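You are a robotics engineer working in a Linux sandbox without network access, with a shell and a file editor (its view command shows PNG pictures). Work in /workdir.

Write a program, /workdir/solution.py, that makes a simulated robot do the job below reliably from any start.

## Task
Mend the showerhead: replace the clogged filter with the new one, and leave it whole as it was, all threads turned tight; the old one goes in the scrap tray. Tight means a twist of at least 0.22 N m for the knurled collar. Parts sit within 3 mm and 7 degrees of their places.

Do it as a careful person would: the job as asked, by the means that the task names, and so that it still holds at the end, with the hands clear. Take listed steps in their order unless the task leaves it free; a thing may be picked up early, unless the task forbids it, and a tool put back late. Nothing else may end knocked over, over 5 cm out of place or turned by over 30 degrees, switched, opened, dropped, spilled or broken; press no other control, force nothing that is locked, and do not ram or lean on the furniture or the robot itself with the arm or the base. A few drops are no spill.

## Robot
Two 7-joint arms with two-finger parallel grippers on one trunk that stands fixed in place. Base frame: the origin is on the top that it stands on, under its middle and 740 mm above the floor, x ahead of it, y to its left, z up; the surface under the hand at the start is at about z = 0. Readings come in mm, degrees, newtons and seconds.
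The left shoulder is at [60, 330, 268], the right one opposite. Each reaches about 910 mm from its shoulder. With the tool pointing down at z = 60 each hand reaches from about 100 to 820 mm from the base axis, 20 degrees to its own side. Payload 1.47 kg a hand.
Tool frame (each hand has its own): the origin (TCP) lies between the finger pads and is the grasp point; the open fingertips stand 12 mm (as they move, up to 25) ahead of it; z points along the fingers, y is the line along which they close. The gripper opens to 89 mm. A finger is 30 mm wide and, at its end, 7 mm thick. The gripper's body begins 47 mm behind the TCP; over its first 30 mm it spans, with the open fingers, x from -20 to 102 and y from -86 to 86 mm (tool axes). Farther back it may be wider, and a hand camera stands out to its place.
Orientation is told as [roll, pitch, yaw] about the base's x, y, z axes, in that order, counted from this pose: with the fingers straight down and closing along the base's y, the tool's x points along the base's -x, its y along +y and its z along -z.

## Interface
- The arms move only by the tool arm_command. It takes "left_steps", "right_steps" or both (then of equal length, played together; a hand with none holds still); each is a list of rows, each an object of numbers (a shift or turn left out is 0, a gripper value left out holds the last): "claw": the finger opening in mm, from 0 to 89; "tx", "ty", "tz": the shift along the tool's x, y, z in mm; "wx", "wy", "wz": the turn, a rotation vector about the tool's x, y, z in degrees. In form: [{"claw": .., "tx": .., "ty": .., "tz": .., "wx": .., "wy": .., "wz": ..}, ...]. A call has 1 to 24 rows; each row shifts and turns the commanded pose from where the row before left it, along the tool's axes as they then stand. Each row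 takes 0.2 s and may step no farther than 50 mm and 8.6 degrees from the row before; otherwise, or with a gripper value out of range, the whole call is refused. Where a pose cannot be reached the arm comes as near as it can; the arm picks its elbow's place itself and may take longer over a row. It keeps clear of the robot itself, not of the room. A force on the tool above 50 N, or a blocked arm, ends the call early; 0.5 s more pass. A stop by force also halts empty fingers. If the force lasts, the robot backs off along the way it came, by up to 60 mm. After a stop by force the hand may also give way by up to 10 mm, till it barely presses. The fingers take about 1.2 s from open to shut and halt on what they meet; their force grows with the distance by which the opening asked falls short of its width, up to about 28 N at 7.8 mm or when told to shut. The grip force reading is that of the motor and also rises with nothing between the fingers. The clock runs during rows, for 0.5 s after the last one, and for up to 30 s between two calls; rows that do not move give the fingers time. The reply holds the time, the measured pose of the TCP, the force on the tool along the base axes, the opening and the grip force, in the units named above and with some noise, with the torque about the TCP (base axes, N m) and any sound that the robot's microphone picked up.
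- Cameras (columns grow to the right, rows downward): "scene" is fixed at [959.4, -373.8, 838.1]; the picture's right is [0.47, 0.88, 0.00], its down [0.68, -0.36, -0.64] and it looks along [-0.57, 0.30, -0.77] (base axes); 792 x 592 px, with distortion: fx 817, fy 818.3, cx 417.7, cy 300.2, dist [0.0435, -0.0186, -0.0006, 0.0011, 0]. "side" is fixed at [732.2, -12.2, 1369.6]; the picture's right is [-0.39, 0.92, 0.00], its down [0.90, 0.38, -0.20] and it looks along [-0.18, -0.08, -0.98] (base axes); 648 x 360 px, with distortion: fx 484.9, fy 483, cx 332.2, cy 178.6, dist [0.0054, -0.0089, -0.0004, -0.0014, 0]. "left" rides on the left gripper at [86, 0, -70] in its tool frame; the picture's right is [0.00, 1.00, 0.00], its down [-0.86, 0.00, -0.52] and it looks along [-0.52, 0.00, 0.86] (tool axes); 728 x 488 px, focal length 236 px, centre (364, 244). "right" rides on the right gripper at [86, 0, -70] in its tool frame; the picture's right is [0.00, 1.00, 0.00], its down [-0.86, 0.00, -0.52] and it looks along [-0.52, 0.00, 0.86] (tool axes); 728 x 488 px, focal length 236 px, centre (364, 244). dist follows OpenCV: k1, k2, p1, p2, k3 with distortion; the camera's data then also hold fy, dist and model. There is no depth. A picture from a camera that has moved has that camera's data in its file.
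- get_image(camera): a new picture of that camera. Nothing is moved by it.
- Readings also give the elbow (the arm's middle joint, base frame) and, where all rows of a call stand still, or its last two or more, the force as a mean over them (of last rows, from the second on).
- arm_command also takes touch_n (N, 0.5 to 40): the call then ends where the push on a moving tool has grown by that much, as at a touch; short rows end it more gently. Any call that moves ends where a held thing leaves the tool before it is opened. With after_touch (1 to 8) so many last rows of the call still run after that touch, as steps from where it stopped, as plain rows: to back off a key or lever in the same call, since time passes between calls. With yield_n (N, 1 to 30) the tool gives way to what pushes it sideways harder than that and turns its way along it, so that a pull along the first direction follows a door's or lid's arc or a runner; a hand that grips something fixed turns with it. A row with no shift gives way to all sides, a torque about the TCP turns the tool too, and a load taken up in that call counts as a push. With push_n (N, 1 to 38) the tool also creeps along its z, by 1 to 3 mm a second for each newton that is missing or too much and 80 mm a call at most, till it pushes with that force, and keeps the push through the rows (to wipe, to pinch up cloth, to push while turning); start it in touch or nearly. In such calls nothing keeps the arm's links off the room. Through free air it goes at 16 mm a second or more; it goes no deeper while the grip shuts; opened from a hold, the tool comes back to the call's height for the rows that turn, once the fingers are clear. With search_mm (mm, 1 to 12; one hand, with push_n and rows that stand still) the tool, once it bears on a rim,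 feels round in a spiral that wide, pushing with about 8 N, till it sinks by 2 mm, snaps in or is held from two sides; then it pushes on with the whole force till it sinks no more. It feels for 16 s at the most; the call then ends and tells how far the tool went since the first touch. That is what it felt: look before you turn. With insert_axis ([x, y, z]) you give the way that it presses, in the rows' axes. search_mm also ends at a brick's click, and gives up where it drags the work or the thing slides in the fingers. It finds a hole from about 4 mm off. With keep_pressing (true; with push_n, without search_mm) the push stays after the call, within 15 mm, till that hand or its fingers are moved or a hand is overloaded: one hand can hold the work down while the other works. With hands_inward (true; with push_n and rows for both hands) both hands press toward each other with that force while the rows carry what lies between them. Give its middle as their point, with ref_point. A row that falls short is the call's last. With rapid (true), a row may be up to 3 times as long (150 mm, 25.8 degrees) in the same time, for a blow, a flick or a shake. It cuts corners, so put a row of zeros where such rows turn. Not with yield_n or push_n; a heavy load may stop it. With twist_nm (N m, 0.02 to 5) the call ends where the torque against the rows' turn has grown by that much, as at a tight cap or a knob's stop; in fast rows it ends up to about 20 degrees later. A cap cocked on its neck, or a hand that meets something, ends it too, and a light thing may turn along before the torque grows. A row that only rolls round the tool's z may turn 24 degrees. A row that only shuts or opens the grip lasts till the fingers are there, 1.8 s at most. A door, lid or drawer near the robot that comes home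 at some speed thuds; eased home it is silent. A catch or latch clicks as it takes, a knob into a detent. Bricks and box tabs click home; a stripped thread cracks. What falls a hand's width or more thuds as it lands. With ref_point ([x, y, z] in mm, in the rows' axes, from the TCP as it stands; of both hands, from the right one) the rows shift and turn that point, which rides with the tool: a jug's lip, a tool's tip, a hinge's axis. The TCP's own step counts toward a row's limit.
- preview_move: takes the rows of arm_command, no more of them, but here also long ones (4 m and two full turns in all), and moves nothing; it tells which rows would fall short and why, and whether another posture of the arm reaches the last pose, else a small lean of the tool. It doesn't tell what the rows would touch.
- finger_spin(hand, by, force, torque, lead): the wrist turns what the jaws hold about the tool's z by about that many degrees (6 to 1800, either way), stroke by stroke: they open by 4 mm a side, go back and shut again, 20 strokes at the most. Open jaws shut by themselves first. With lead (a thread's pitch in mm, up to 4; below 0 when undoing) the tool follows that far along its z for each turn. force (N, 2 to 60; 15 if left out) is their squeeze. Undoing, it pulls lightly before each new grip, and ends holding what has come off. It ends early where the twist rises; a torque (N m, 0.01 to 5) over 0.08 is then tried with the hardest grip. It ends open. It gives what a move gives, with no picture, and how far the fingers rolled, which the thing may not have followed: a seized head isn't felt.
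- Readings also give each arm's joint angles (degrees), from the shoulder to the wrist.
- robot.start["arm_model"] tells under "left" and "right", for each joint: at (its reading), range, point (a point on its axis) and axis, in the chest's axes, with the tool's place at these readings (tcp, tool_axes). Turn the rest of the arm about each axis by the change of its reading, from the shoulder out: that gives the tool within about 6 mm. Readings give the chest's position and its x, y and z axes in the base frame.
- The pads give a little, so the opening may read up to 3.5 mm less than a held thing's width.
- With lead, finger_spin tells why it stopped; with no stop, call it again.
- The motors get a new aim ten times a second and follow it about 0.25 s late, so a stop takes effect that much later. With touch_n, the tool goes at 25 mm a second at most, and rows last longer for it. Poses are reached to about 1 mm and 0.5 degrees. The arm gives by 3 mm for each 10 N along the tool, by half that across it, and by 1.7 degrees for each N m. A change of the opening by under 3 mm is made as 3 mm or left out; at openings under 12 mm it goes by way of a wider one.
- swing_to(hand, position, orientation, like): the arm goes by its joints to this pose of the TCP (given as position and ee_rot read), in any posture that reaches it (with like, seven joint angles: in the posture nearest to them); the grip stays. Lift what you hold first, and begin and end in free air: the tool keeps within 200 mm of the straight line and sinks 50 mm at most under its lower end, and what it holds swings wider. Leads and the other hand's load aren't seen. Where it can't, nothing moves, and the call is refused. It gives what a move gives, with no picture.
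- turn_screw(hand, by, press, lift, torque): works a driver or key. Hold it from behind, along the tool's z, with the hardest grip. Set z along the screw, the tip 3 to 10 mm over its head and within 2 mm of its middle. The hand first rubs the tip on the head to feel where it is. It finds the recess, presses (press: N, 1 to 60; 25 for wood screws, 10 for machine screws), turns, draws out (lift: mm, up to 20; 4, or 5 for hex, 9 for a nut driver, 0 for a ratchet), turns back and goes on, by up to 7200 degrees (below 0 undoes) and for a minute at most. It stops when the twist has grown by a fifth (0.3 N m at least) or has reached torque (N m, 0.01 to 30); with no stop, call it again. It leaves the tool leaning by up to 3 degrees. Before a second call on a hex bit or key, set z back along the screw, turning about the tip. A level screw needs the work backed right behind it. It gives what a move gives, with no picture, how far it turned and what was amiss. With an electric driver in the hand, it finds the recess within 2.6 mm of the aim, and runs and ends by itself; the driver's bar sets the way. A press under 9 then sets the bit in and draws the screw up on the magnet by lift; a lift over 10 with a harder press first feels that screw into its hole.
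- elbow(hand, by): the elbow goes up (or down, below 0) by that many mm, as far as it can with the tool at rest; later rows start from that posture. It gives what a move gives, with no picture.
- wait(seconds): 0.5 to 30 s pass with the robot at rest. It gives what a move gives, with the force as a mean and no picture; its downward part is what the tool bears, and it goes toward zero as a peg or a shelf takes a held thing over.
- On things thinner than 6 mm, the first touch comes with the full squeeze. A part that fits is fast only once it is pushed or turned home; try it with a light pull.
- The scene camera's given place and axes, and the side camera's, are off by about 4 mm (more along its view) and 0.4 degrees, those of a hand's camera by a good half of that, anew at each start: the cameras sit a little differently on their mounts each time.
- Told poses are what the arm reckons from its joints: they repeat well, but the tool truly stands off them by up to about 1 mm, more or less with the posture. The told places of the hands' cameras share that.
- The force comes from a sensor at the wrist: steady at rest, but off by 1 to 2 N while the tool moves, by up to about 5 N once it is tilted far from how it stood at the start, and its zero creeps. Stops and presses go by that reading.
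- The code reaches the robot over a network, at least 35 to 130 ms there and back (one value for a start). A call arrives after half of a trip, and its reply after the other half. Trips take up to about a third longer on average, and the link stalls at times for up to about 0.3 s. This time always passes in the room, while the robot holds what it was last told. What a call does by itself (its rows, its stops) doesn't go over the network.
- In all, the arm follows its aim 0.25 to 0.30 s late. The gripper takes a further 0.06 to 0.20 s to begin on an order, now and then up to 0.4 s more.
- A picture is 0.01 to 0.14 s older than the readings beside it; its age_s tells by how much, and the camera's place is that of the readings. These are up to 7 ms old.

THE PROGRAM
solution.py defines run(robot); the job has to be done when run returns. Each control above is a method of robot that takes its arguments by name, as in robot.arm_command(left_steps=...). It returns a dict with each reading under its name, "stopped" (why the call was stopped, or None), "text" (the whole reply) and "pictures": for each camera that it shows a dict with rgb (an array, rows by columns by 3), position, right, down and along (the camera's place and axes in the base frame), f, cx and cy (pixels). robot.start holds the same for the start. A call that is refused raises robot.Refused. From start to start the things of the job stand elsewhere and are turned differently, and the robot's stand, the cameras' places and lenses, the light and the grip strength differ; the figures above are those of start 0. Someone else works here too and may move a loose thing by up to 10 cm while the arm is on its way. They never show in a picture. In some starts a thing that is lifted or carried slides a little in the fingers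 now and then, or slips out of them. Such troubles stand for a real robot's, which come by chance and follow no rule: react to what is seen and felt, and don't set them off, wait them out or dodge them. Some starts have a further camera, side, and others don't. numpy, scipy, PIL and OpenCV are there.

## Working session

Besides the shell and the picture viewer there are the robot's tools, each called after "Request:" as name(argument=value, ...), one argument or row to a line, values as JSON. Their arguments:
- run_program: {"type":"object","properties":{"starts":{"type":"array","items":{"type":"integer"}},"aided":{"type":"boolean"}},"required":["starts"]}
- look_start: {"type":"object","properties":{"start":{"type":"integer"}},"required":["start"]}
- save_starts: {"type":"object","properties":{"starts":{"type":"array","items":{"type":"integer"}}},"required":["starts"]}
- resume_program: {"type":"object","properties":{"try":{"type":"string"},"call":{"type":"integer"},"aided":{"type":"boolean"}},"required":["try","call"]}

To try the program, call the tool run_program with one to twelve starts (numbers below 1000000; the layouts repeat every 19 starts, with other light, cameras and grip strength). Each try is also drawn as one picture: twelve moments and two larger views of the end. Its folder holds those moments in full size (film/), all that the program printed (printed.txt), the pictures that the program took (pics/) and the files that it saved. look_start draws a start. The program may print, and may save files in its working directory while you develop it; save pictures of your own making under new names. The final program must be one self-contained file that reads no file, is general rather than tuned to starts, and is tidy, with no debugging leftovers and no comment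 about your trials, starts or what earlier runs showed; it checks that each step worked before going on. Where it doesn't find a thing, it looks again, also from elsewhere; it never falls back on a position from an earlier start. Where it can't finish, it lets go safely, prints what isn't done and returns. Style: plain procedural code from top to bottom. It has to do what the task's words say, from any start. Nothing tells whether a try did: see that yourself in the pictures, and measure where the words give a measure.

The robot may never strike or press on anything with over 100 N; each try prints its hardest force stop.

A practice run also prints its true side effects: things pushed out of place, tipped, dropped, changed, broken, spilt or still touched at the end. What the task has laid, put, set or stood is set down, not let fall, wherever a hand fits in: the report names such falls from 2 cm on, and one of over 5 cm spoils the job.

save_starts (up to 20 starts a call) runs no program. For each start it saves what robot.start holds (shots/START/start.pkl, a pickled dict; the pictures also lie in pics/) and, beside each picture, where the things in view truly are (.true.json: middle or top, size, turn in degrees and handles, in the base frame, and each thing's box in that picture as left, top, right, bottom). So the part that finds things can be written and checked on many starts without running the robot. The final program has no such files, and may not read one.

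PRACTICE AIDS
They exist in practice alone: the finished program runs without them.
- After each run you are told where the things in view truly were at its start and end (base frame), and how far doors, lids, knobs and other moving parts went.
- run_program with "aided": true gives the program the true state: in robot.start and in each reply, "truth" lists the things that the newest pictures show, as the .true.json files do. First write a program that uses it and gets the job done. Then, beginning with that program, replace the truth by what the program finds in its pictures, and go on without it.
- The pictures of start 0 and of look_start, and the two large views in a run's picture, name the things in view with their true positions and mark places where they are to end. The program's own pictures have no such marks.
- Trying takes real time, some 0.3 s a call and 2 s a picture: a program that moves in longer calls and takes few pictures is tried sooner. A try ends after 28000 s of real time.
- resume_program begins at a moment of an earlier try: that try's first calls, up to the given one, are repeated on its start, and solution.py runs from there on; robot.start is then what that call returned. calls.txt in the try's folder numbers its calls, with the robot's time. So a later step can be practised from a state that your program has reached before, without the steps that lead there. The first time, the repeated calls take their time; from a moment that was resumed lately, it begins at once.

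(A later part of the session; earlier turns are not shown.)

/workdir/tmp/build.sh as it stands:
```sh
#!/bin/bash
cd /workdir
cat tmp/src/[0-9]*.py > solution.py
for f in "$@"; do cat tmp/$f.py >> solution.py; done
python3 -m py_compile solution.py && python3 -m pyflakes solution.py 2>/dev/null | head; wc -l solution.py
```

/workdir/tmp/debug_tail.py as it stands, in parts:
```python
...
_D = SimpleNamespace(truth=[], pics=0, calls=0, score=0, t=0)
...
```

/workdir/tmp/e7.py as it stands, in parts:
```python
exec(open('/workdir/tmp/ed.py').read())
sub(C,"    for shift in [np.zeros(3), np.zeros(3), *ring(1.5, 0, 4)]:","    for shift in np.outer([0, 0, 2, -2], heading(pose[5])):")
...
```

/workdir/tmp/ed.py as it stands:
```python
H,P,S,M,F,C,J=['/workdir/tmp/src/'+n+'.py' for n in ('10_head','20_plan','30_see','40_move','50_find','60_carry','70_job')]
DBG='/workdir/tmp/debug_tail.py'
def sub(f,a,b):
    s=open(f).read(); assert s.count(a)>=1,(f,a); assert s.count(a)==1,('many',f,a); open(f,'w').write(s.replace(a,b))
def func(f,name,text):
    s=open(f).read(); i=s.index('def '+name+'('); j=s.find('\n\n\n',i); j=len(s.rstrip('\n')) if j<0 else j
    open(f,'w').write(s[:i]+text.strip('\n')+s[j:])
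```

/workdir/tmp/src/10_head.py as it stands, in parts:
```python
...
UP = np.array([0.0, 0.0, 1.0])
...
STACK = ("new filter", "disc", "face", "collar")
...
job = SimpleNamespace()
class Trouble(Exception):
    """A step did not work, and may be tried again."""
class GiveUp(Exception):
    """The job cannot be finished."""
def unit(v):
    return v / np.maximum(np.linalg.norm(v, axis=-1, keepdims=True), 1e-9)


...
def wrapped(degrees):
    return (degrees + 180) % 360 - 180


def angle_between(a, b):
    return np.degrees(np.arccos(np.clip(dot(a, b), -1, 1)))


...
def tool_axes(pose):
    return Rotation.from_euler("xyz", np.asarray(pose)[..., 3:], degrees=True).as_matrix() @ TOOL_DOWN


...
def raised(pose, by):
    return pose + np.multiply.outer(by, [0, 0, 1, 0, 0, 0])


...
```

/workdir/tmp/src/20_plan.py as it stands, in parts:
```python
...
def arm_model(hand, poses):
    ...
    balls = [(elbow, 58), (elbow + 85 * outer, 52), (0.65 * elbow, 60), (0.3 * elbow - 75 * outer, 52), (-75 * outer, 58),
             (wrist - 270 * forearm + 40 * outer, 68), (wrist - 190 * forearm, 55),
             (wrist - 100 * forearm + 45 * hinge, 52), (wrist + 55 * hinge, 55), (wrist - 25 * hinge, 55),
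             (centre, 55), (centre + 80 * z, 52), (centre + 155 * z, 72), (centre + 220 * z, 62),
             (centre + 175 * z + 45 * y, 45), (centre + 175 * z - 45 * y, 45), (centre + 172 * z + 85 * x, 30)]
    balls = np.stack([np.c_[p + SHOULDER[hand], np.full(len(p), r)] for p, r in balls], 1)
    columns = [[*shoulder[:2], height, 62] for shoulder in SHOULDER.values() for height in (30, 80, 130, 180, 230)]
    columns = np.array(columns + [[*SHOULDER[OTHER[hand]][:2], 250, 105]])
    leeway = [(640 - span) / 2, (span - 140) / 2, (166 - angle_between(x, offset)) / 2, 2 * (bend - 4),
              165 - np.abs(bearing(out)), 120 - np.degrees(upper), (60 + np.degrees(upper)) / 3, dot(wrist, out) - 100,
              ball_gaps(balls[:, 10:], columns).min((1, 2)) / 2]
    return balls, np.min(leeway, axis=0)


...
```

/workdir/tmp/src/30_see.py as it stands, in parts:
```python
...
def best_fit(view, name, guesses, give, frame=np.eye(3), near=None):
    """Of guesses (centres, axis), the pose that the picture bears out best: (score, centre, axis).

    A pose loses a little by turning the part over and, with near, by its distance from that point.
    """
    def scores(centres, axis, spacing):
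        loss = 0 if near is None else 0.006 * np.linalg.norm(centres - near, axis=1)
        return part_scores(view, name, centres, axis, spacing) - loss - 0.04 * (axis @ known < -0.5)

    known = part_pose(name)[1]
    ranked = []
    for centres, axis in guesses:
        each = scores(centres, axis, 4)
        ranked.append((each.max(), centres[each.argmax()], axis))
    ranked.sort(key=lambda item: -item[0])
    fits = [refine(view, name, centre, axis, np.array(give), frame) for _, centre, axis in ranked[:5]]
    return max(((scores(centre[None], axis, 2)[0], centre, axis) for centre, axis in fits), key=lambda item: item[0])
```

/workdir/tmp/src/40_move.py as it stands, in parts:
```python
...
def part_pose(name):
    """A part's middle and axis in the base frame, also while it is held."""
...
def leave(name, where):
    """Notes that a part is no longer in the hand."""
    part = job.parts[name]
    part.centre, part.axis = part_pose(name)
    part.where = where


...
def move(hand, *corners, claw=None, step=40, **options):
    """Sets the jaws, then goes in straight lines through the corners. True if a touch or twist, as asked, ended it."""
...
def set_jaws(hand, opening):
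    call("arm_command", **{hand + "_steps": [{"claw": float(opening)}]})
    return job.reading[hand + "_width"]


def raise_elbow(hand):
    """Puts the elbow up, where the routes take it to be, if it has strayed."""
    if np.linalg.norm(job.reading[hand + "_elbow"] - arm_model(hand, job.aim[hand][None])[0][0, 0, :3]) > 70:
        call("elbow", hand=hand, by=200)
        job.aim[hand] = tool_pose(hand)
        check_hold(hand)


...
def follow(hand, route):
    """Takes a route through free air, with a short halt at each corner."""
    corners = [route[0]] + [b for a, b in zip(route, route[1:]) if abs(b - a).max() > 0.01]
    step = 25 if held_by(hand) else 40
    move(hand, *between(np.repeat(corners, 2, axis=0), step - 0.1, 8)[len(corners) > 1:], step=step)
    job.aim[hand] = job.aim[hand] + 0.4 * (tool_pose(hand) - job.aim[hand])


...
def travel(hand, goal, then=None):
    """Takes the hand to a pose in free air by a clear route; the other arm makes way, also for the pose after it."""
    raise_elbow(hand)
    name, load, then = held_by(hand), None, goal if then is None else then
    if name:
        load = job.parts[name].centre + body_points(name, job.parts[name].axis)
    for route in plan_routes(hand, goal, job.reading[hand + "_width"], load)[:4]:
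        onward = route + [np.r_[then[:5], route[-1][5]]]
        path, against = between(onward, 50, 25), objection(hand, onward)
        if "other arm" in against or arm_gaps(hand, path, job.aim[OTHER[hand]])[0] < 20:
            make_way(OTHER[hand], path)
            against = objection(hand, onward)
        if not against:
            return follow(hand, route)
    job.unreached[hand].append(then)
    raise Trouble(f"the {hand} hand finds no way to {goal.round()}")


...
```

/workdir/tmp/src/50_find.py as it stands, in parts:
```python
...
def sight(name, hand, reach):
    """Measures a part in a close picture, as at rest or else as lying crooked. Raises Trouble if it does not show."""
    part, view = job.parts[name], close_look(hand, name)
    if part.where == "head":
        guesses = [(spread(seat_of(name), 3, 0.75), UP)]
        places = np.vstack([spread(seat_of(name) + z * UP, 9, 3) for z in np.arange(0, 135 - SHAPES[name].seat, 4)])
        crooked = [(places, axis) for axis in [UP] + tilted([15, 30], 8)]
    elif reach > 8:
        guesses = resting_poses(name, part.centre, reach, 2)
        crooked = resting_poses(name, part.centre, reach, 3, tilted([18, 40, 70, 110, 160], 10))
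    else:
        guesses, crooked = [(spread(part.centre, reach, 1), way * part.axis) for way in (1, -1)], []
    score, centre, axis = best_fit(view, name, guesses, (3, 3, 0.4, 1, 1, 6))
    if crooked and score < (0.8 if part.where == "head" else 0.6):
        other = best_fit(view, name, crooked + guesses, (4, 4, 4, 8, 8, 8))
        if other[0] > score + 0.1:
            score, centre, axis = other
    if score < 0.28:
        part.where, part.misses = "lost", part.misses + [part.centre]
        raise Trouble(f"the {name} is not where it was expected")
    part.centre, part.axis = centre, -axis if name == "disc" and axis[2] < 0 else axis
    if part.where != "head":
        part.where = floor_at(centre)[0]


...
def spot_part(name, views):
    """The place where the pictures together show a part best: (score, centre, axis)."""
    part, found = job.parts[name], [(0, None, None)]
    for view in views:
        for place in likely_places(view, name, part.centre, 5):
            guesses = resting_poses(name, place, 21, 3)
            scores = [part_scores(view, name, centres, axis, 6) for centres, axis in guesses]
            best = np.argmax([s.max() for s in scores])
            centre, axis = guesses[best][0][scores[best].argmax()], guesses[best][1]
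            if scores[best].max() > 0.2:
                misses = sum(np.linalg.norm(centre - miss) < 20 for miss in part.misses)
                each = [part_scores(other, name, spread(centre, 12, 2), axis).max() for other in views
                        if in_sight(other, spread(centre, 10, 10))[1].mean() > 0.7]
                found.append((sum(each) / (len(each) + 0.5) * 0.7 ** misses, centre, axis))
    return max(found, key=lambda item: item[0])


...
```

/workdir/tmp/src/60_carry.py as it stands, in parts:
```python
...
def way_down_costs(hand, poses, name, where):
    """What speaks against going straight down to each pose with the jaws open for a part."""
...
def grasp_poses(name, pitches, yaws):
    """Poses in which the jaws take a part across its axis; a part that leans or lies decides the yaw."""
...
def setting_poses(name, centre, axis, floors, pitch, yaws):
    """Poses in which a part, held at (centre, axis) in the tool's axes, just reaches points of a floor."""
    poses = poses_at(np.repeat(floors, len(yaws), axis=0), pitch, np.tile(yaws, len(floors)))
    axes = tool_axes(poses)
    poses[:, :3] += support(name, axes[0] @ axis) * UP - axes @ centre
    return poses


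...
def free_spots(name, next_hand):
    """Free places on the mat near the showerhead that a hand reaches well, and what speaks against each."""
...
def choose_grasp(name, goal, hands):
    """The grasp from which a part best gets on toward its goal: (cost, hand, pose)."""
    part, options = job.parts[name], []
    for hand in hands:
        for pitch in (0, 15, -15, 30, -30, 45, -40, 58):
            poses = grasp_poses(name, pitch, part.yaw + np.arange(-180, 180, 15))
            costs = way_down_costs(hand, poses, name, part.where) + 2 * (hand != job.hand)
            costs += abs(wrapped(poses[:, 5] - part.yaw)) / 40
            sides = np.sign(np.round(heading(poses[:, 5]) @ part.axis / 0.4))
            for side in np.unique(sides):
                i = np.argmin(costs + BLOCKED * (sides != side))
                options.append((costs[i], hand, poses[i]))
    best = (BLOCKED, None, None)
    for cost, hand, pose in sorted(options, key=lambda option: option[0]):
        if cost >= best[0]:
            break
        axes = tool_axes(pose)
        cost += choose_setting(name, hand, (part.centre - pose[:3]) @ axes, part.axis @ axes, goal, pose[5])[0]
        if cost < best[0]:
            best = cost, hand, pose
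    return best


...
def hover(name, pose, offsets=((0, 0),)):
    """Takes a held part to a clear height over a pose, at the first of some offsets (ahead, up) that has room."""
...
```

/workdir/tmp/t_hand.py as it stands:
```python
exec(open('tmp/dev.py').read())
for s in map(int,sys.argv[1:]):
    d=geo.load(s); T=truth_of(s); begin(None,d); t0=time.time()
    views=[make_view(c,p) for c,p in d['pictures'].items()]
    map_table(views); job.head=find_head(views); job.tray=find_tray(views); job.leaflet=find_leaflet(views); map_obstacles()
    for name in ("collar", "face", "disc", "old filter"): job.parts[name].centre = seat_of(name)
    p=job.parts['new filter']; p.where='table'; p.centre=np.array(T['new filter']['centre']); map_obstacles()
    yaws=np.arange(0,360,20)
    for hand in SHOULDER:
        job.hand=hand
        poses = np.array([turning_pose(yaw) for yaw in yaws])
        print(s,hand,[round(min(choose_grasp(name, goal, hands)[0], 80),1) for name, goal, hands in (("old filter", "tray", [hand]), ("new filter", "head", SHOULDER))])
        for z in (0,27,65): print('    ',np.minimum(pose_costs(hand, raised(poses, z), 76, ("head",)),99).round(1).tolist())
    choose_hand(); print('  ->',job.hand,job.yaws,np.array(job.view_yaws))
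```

View /workdir/runs/025_start10/film.png

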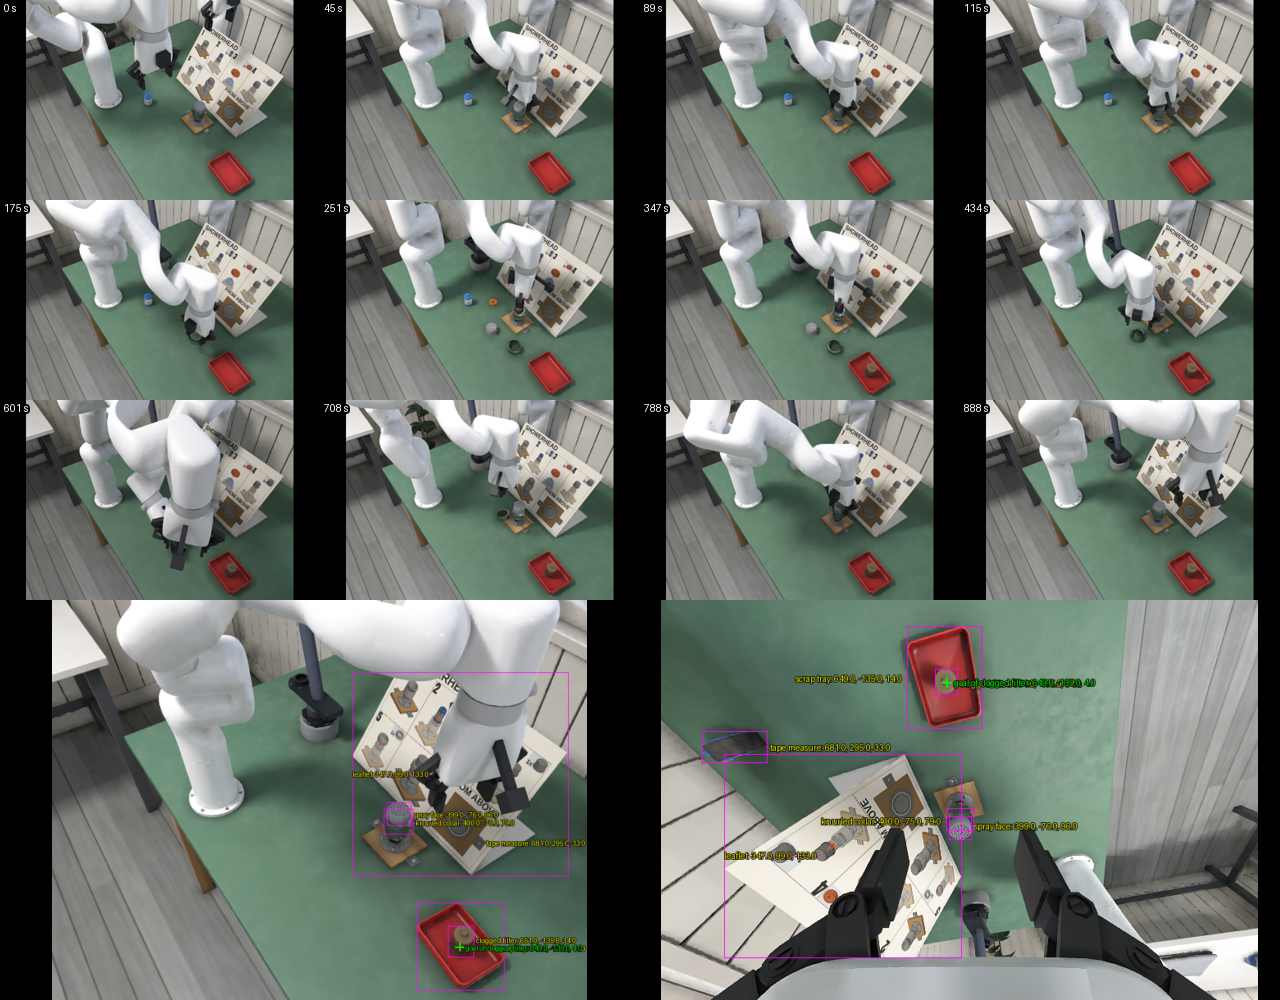

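```bash
cd /workdir; cat > /tmp/e.py <<'E'
exec(open('/workdir/tmp/ed.py').read())
sub(S,'''    A pose loses a little by turning the part over and, with near, by its distance from that point.
''','''    A pose loses score by turning the part over, and the more so if the view does not show the collar's lip well.
    With near, it also loses by its distance from that point.
''')
sub(S,'''- loss - 0.04 * (axis @ known < -0.5)

    known = part_pose(name)[1]
    ranked = []
''','''- loss - overturn * (axis @ known < -0.5)

    middle, known = part_pose(name)
    overturn = 0.3 if name == "collar" and not 0.35 < abs(unit(view.eye - middle) @ known) < 0.93 else 0.04
    ranked = []
''')
sub(F,'''    score, centre, axis = best_fit(view, name, guesses, (3, 3, 0.4, 1, 1, 6))
    if crooked and score < (0.8 if part.where == "head" else 0.6):''','''    score, centre, axis = best_fit(view, name, guesses, (3, 3, 0.4, 1, 1, 6), near=None if crooked else part.centre)
    if crooked and score < (0.8 if part.where == "head" else 0.7):''')
sub(F,'''            if scores[best].max() > 0.2:
''','''            if scores[best].max() > 0.2:
                axis = -axis if name == "collar" and axis[2] < -0.9 else axis
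''')
sub(C,"for pitch in (0, 15, -15, 30, -30, 45, -40, 58):","for pitch in (0, 15, -15, 30, -30, 45, -40, 55):")
sub(C,'''            costs += abs(wrapped(poses[:, 5] - part.yaw)) / 40
''','''            edge_on = abs(tool_axes(poses) @ unit(job.mount[hand][0] - 15 * UP) @ part.axis) < 0.4
            costs += abs(wrapped(poses[:, 5] - part.yaw)) / 40 + 8 * edge_on * ("filter" not in name)
''')
sub(P,"(166 - angle_between(x, offset)) / 2,","(166 - angle_between(x, offset)) / 3,")
sub(M,'''        if not against:
            return follow(hand, route)
''','''        if not against:
            follow(hand, route)
            return raise_elbow(hand)
''')
E
python3 /tmp/e.py; cat > tmp/drop_tail.py <<'E'

# ================================================================ practice only: drop each part once, tilted, to test the recovery
_dropped = set()
_insert0, _choose0 = insert, choose_grasp
_rng = np.random.default_rng(int(_time.time()))
def insert(name, pose):
    if name in DROPS and name not in _dropped:
        _dropped.add(name)
        part = job.parts[name]; hand = part.hand
        floors, fc = free_spots(name, job.hand)
        yaws = part.yaw + np.arange(-180, 180, 20)
        poses = setting_poses(name, part.centre, part.axis, floors, 66, yaws)
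        costs = way_down_costs(hand, poses, name, "table") + np.repeat(fc, len(yaws)) + abs(poses[:, 5] - part.yaw) / 40
        p = poses[costs.argmin()]
        hover(name, p)
        move(hand, raised(p, _rng.uniform(25, 70)))
        leave(name, "lost"); set_jaws(hand, 89); call("wait", seconds=2)
        raise Trouble(f"TEST DROP of {name}")
    return _insert0(name, pose)
def choose_grasp(name, goal, hands):
    r = _choose0(name, goal, hands)
    if name in DROPS and goal == "head" and name not in _dropped and r[1] == job.hand and job.parts[name].where == "table" and getattr(job, "yaws", None) is not None and job.parts["old filter"].where == "tray":
        poses = grasp_poses(name, -28, job.parts[name].yaw + np.arange(-180, 180, 15))
        costs = way_down_costs(r[1], poses, name, "table") + abs(wrapped(poses[:, 5] - job.parts[name].yaw)) / 40
        if costs.min() < 30: return r[0], r[1], poses[costs.argmin()]
    return r
DROPS = STACK
_call0 = call
def call(control, **k):
    if _D.calls > 1300 and not getattr(_D, "cut", 0):
        _D.cut = 1; raise GiveUp("too many calls")
    return _call0(control, **k)
E
tmp/build.sh debug_tail drop_tail; python3 tmp/t_hand.py 11 12 14 2>&1 | grep -- '->'
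```

```text
1673 solution.py
  -> left [ 60. 180.] [  0. 240.]
  -> right [190. 310.] [130. 370.]
  -> right [190. 310.] [130. 370.]
```

Request:
run_program(
  starts=[11,12,14],
  aided=true,
)

```text
start 11: the program ran to its end; ended at 828 s after 421 calls; force stops 0; side effects: none; picture: runs/026_start11/film.png
truly, at the start (base frame, mm): new filter middle [319.0, 70.0, 30.0], turned -45.0 degrees; spray face middle [225.0, 0.0, 96.0], turned -90.0 degrees; knurled collar middle [225.0, 0.0, 79.0], turned -90.0 degrees; scrap tray top [88.0, -162.0, 4.0], turned -123.0 degrees; tape measure middle [595.0, -280.0, 33.0], turned -3.0 degrees; leaflet middle [532.0, 22.0, 133.0], turned -84.0 degrees; small spray bottle trigger middle [646.0, -511.0, 180.0], turned to -0.0 degrees (shut 0.0, open 20.0); scrap tray middle [88.0, -162.0, 14.0], turned -123.0 degrees
truly, at the end (base frame, mm): spray face middle [224.0, 0.0, 96.0], turned -110.0 degrees; knurled collar middle [225.0, 0.0, 79.0], turned 39.0 degrees; clogged filter middle [103.0, -146.0, 34.0], turned -90.0 degrees; scrap tray top [88.0, -162.0, 4.0], turned -123.0 degrees; leaflet middle [532.0, 22.0, 133.0], turned -84.0 degrees
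truly, parts that move: small spray bottle trigger turns from 0 (shut) to 20 (open) degrees: -0 at the start, -0 to -0 on the way, -0 at the end
, -0.3, -9.7] goal [223.7, -0.4, 95.6, 0.0, 0.1, -9.8] F [-0.2, 0.7, -0.2] T [-0.02, -0.17, 0.0] w 58.0 [224.7, -1.2, 89.1]
   travel [c355 p64 t671] left [269.0, -8.0, 153.0, 0.0, 0.0, -10.0] off [-0.1, -0.2, 0.3, -0.1, 0.0, 0.1] j [40.0, -8.0, 18.0, 139.0, 4.0, 49.0, -134.0] elb 13
   grip  [c357 p65 t672] collar [0.71, 0.69] in hand [-0.0, 0.1, 14.7] 0.2 change [0.0, 0.0, -0.0] -> [268.5, -8.2, 138.4] TRUE [267.0, -8.0, 139.0] tilt 0 yaw 51.0
   sight [c359 p66 t675] face left [0.8] head [224.7, -0.4, 96.1] [0.0, 0.0, 1.0] TRUE [224.0, 0.0, 96.0] tilt 0 yaw -110.0
      move [c361 p66 t682] True [224.7, -0.8, 103.2, 0.0, -0.3, -9.6] goal [223.8, -0.4, 95.6, 0.0, 0.2, -9.8] F [1.1, 0.4, -0.3] T [-0.03, -0.13, 0.0] w 58.0 [224.8, -0.7, 88.5]
   travel [c364 p66 t686] left [269.0, -8.0, 153.0, 0.0, 0.0, -10.0] off [0.0, 0.0, -0.3, 0.1, 0.0, 0.1] j [40.0, -8.0, 18.0, 138.0, 3.0, 50.0, -134.0] elb 13
   grip  [c366 p67 t688] collar [0.7, 0.68] in hand [-0.2, 0.1, 14.5] 0.2 change [-0.1, -0.0, -0.1] -> [268.6, -7.8, 137.9] TRUE [267.0, -8.0, 139.0] tilt 0 yaw 51.0
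   sight [c368 p68 t690] face left [0.8] head [224.8, -0.3, 96.1] [0.0, 0.0, 1.0] TRUE [224.0, 0.0, 96.0] tilt 0 yaw -110.0
      move [c370 p68 t698] True [225.8, -0.6, 98.6, 0.2, 0.3, -9.7] goal [225.6, -0.7, 95.5, 0.0, 0.2, -9.8] F [-0.5, 0.5, 0.1] T [-0.05, -0.12, 0.01] w 58.0 [225.9, -0.4, 84.1]
   sight [c373 p69 t700] collar left [0.7, 0.7] head [225.2, -0.3, 84.9] [-0.01, 0.0, 1.0] TRUE [225.0, 0.0, 85.0] tilt 0 yaw 51.0
   travel [c379 p69 t713] left [224.0, -0.0, 154.0, 0.0, 0.0, 180.0] off [0.0, 0.0, 0.0, 0.0, 0.0, 0.0] j [17.0, -20.0, 46.0, 144.0, 18.0, 51.0, 50.0] elb 72
      move [c380 p69 t716] False [224.1, -0.6, 99.2, 0.3, -0.1, 179.9] goal [223.8, -0.3, 98.9, 0.0, 0.0, 180.0] F [-0.9, 0.4, 0.1] T [-0.08, -0.14, 0.01] w 68.0 
      move [c410 p69 t814] True [223.2, -0.2, 92.5, 0.2, -0.1, 175.6] goal [223.8, -0.3, 91.3, 0.0, 0.0, 60.0] F [-2.0, 0.5, 1.5] T [0.46, -0.3, 0.06] w 56.0 
   down True [0.49] 79 [ 2.239e+02 -2.000e-01  7.910e+01] TRUE [225.0, 0.0, 79.0] tilt 0 yaw 39.0 TRUE [224.0, 0.0, 96.0] tilt 0 yaw -110.0
The collar is tightened with 0.63 N m.
== [c419 p70 t823] get_clear [] cpu 162
   travel [c421 p70 t828] left [360.0, 130.0, 340.0, 0.0, 0.0, -136.0] off [-0.2, 0.9, -0.5, 0.1, 0.0, 0.2] j [9.0, -25.0, 19.0, 121.0, 8.0, 82.0, 70.0] elb 49
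The new filter is in, the showerhead is whole and tight, and the clogged filter is in the scrap tray.
END [c421 p70 t828] cpu 162

start 12: the program ran to its end; ended at 786 s after 406 calls; force stops 0; side effects: none; picture: runs/026_start12/film.png
truly, at the start (base frame, mm): new filter middle [367.0, 342.0, 30.0], turned -140.0 degrees; spray face middle [301.0, 194.0, 96.0], turned -135.0 degrees; knurled collar middle [301.0, 194.0, 79.0], turned -135.0 degrees; scrap tray top [132.0, 78.0, 4.0], turned -137.0 degrees; leaflet middle [485.0, 61.0, 133.0], turned -140.0 degrees; scrap tray middle [132.0, 78.0, 14.0], turned -137.0 degrees; tape measure middle [364.0, -265.0, 33.0], turned -48.0 degrees
truly, at the end (base frame, mm): new filter middle [300.0, 194.0, 74.0], turned -141.0 degrees; diffuser disc middle [300.0, 195.0, 102.0], turned -136.0 degrees; spray face middle [301.0, 194.0, 96.0], turned 147.0 degrees; knurled collar middle [301.0, 194.0, 79.0], turned -84.0 degrees; clogged filter middle [134.0, 77.0, 34.0], turned -135.0 degrees; scrap tray top [132.0, 78.0, 4.0], turned -137.0 degrees; leaflet middle [485.0, 61.0, 133.0], turned -140.0 degrees; tape measure middle [364.0, -265.0, 33.0], turned -48.0 degrees; scrap tray middle [132.0, 78.0, 14.0], turned -137.0 degrees
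truly, parts that move: small spray bottle trigger turns from 0 (shut) to 20 (open) degrees: -0 at the start, -0 to -0 on the way, -0 at the end
0, 1.0] TRUE [301.0, 194.0, 96.0] tilt 0 yaw 147.0
   travel [c339 p59 t627] right [182.0, -69.0, 97.0, 0.0, -28.0, -125.0] off [0.0, 0.2, 0.5, 0.1, 0.0, -0.1] j [65.0, 0.0, -2.0, 139.0, 4.0, 68.0, 5.0] elb 0
   sight [c341 p60 t628] collar right [0.84] table [181.0, -70.4, 10.3] [0.0, 0.01, 1.0] TRUE [181.0, -70.0, 10.0] tilt 0 yaw -13.0
      move [c343 p60 t634] False [182.0, -68.9, 29.2, 0.1, -28.0, -125.0] goal [182.0, -68.9, 28.7, 0.0, -28.0, -125.0] F [0.2, 0.9, -0.2] T [-0.16, 0.08, -0.01] w 76.0 
   sight [c345 p61 t635] collar right [0.84] table [180.8, -70.5, 10.2] [-0.0, -0.0, 1.0] TRUE [181.0, -70.0, 10.0] tilt 0 yaw -13.0
Trouble: the right hand finds no way to [ 146.  203.  105.    0.   66. -125.].
   travel [c350 p61 t647] right [258.0, 198.0, 157.0, 0.0, -28.0, -185.0] off [0.2, 0.1, -0.2, -0.1, 0.0, 0.0] j [66.0, 31.0, -9.0, 88.0, 30.0, 77.0, 52.0] elb 14
   grip  [c352 p62 t648] collar [0.7, 0.7] in hand [7.2, 0.1, 17.5] -28.2 change [0.1, 0.1, -0.0] -> [256.1, 198.2, 138.0] TRUE [256.0, 198.0, 137.0] tilt 0 yaw -73.0
   sight [c354 p63 t651] face right [0.68, 0.69] head [300.2, 194.3, 96.3] [-0.0, -0.0, 1.0] TRUE [301.0, 194.0, 96.0] tilt 0 yaw 147.0
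      move [c356 p63 t660] True [302.7, 194.1, 103.9, 0.0, -28.2, -185.0] goal [302.5, 194.0, 99.8, 0.0, -28.2, -185.0] F [0.4, 0.6, 0.1] T [-0.13, 0.11, 0.02] w 57.1 [300.8, 194.2, 85.0]
   sight [c359 p64 t662] collar right [0.63, 0.63] head [300.9, 194.2, 85.1] [0.0, 0.0, 1.0] TRUE [301.0, 194.0, 85.0] tilt 0 yaw -74.0
   travel [c363 p64 t671] right [301.0, 194.0, 154.0, 0.0, 0.0, 310.0] off [0.2, 0.1, -0.2, -0.2, -0.1, 0.0] j [58.0, 25.0, 9.0, 97.0, -4.0, 59.0, -62.0] elb 14
      move [c364 p64 t674] False [300.7, 194.2, 98.8, -0.3, -0.1, -50.1] goal [300.5, 194.1, 98.9, 0.0, 0.0, 310.0] F [0.5, 0.6, -0.1] T [-0.1, 0.1, -0.01] w 68.3 
      move [c394 p64 t768] True [299.9, 195.7, 92.6, 0.0, 0.1, -67.4] goal [300.5, 194.1, 91.3, 0.0, 0.0, 190.0] F [-1.1, 0.6, 2.1] T [-0.3, 0.51, -0.19] w 55.9 
   down True [0.69] 79 [300.7 194.2  85.7] TRUE [301.0, 194.0, 79.0] tilt 0 yaw -84.0 TRUE [301.0, 194.0, 96.0] tilt 0 yaw 147.0
The collar is tightened with 0.56 N m.
== [c402 p65 t777] get_clear [] cpu 138
   travel [c406 p65 t786] right [360.0, -30.0, 340.0, 0.0, 0.0, 105.0] off [2.0, 0.3, -0.1, -0.2, 0.0, 0.4] j [52.0, -10.0, -6.0, 110.0, -1.0, 80.0, 120.0] elb 7
The new filter is in, the showerhead is whole and tight, and the clogged filter is in the scrap tray.
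END [c406 p65 t786] cpu 139

start 14: the program ran to its end; ended at 1436 s after 930 calls; force stops 0; side effects: none; picture: runs/026_start14/film.png
truly, at the start (base frame, mm): new filter middle [272.0, 133.0, 30.0], turned -155.0 degrees; spray face middle [175.0, 50.0, 96.0], turned -90.0 degrees; knurled collar middle [175.0, 50.0, 79.0], turned -90.0 degrees; scrap tray top [172.0, -130.0, 4.0], turned -58.0 degrees; leaflet middle [492.0, 64.0, 133.0], turned -89.0 degrees; tape measure middle [545.0, -230.0, 33.0], turned -3.0 degrees; scrap tray middle [172.0, -130.0, 14.0], turned -58.0 degrees; small spray bottle trigger middle [596.0, -461.0, 180.0], turned to -0.0 degrees (shut 0.0, open 20.0)
truly, at the end (base frame, mm): spray face middle [175.0, 51.0, 96.0], turned -128.0 degrees; knurled collar middle [251.0, 21.0, 14.0], turned -18.0 degrees; clogged filter middle [170.0, -131.0, 34.0], turned -90.0 degrees; scrap tray top [172.0, -130.0, 4.0], turned -58.0 degrees; small spray bottle trigger middle [596.0, -461.0, 180.0], turned to -0.0 degrees (shut 0.0, open 20.0); leaflet middle [492.0, 64.0, 133.0], turned -89.0 degrees; small spray bottle middle [585.0, -490.0, 112.0], turned -110.0 degrees; tape measure middle [545.0, -230.0, 33.0], turned -3.0 degrees; scrap tray middle [172.0, -130.0, 14.0], turned -58.0 degrees
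truly, parts that move: small spray bottle trigger turns from 0 (shut) to 20 (open) degrees: -0 at the start, -0 to -0 on the way, -0 at the end
)
   make_way right [410.0, -430.0, 340.0, -0.0, 0.0, -244.0] j [-19.0, -22.0, 2.0, 121.0, 1.0, 82.0, 47.0] elb [0.8, -307.1, 559.0]
   travel [c816 p151 t1351] left [256.0, 17.0, 150.0, 0.0, -40.0, -217.0] off [0.0, 0.0, 0.0, 0.0, 0.0, 0.0] j [20.0, 22.0, 34.0, 109.0, 1.0, 91.0, 20.0] elb 51
   sight [c818 p152 t1352] collar left [0.64, 0.64] table [248.9, 20.3, 10.2] [-0.01, 0.0, -1.0] TRUE [251.0, 21.0, 14.0] tilt 171 yaw -18.0
      move [c821 p152 t1362] False [252.4, 17.6, 28.4, 0.0, -39.9, 143.0] goal [251.8, 18.1, 28.8, 0.0, -40.0, -216.8] F [-1.2, -0.9, -0.2] T [0.14, -0.12, -0.11] w 75.9 
Trouble: the collar is not where it was expected.
   spot [c828 p157 t1366] collar 0.43 ([218.0, -95.0, 28.9], [-0.92, -0.38, 0.0])
   travel [c831 p157 t1380] left [215.0, -96.0, 95.0, 0.0, -15.0, 22.0] off [-0.0, -0.1, 0.0, 0.0, -0.1, 0.2] j [25.0, 17.0, 52.0, 127.0, -37.0, 52.0, -55.0] elb 62
   sight [c833 p158 t1381] collar left [0.24, 0.45] table [193.6, -74.8, 31.9] [0.76, 0.54, 0.37] TRUE [251.0, 21.0, 14.0] tilt 171 yaw -18.0
Trouble: the collar lies otherwise than was thought.
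Trouble: there is no room to take the collar.
Trouble: there is no room to take the collar.
Trouble: there is no room to take the collar.
Trouble: there is no room to take the collar.
Trouble: there is no room to take the collar.
Trouble: there is no room to take the collar.
Trouble: there is no room to take the collar.
Trouble: there is no room to take the collar.
Trouble: there is no room to take the collar.
Trouble: there is no room to take the collar.
Trouble: there is no room to take the collar.
Trouble: there is no room to take the collar.
Trouble: there is no room to take the collar.
Trouble: there is no room to take the collar.
Trouble: there is no room to take the collar.
Trouble: there is no room to take the collar.
Trouble: there is no room to take the collar.
Trouble: there is no room to take the collar.
Trouble: there is no room to take the collar.
Trouble: there is no room to take the collar.
Trouble: there is no room to take the collar.
Trouble: there is no room to take the collar.
Trouble: there is no room to take the collar.
Stopped, as there is no room to take the collar. Not done: putting the showerhead together with the new filter.
== [c926 p250 t1385] get_clear [] cpu 426
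   travel [c930 p250 t1436] left [360.0, 80.0, 340.0, 0.0, 0.0, -171.0] off [0.0, 0.0, 0.0, 0.0, 0.0, 0.0] j [0.0, -21.0, 32.0, 116.0, 11.0, 82.0, 39.0] elb 62
END [c930 p250 t1436] cpu 427
```

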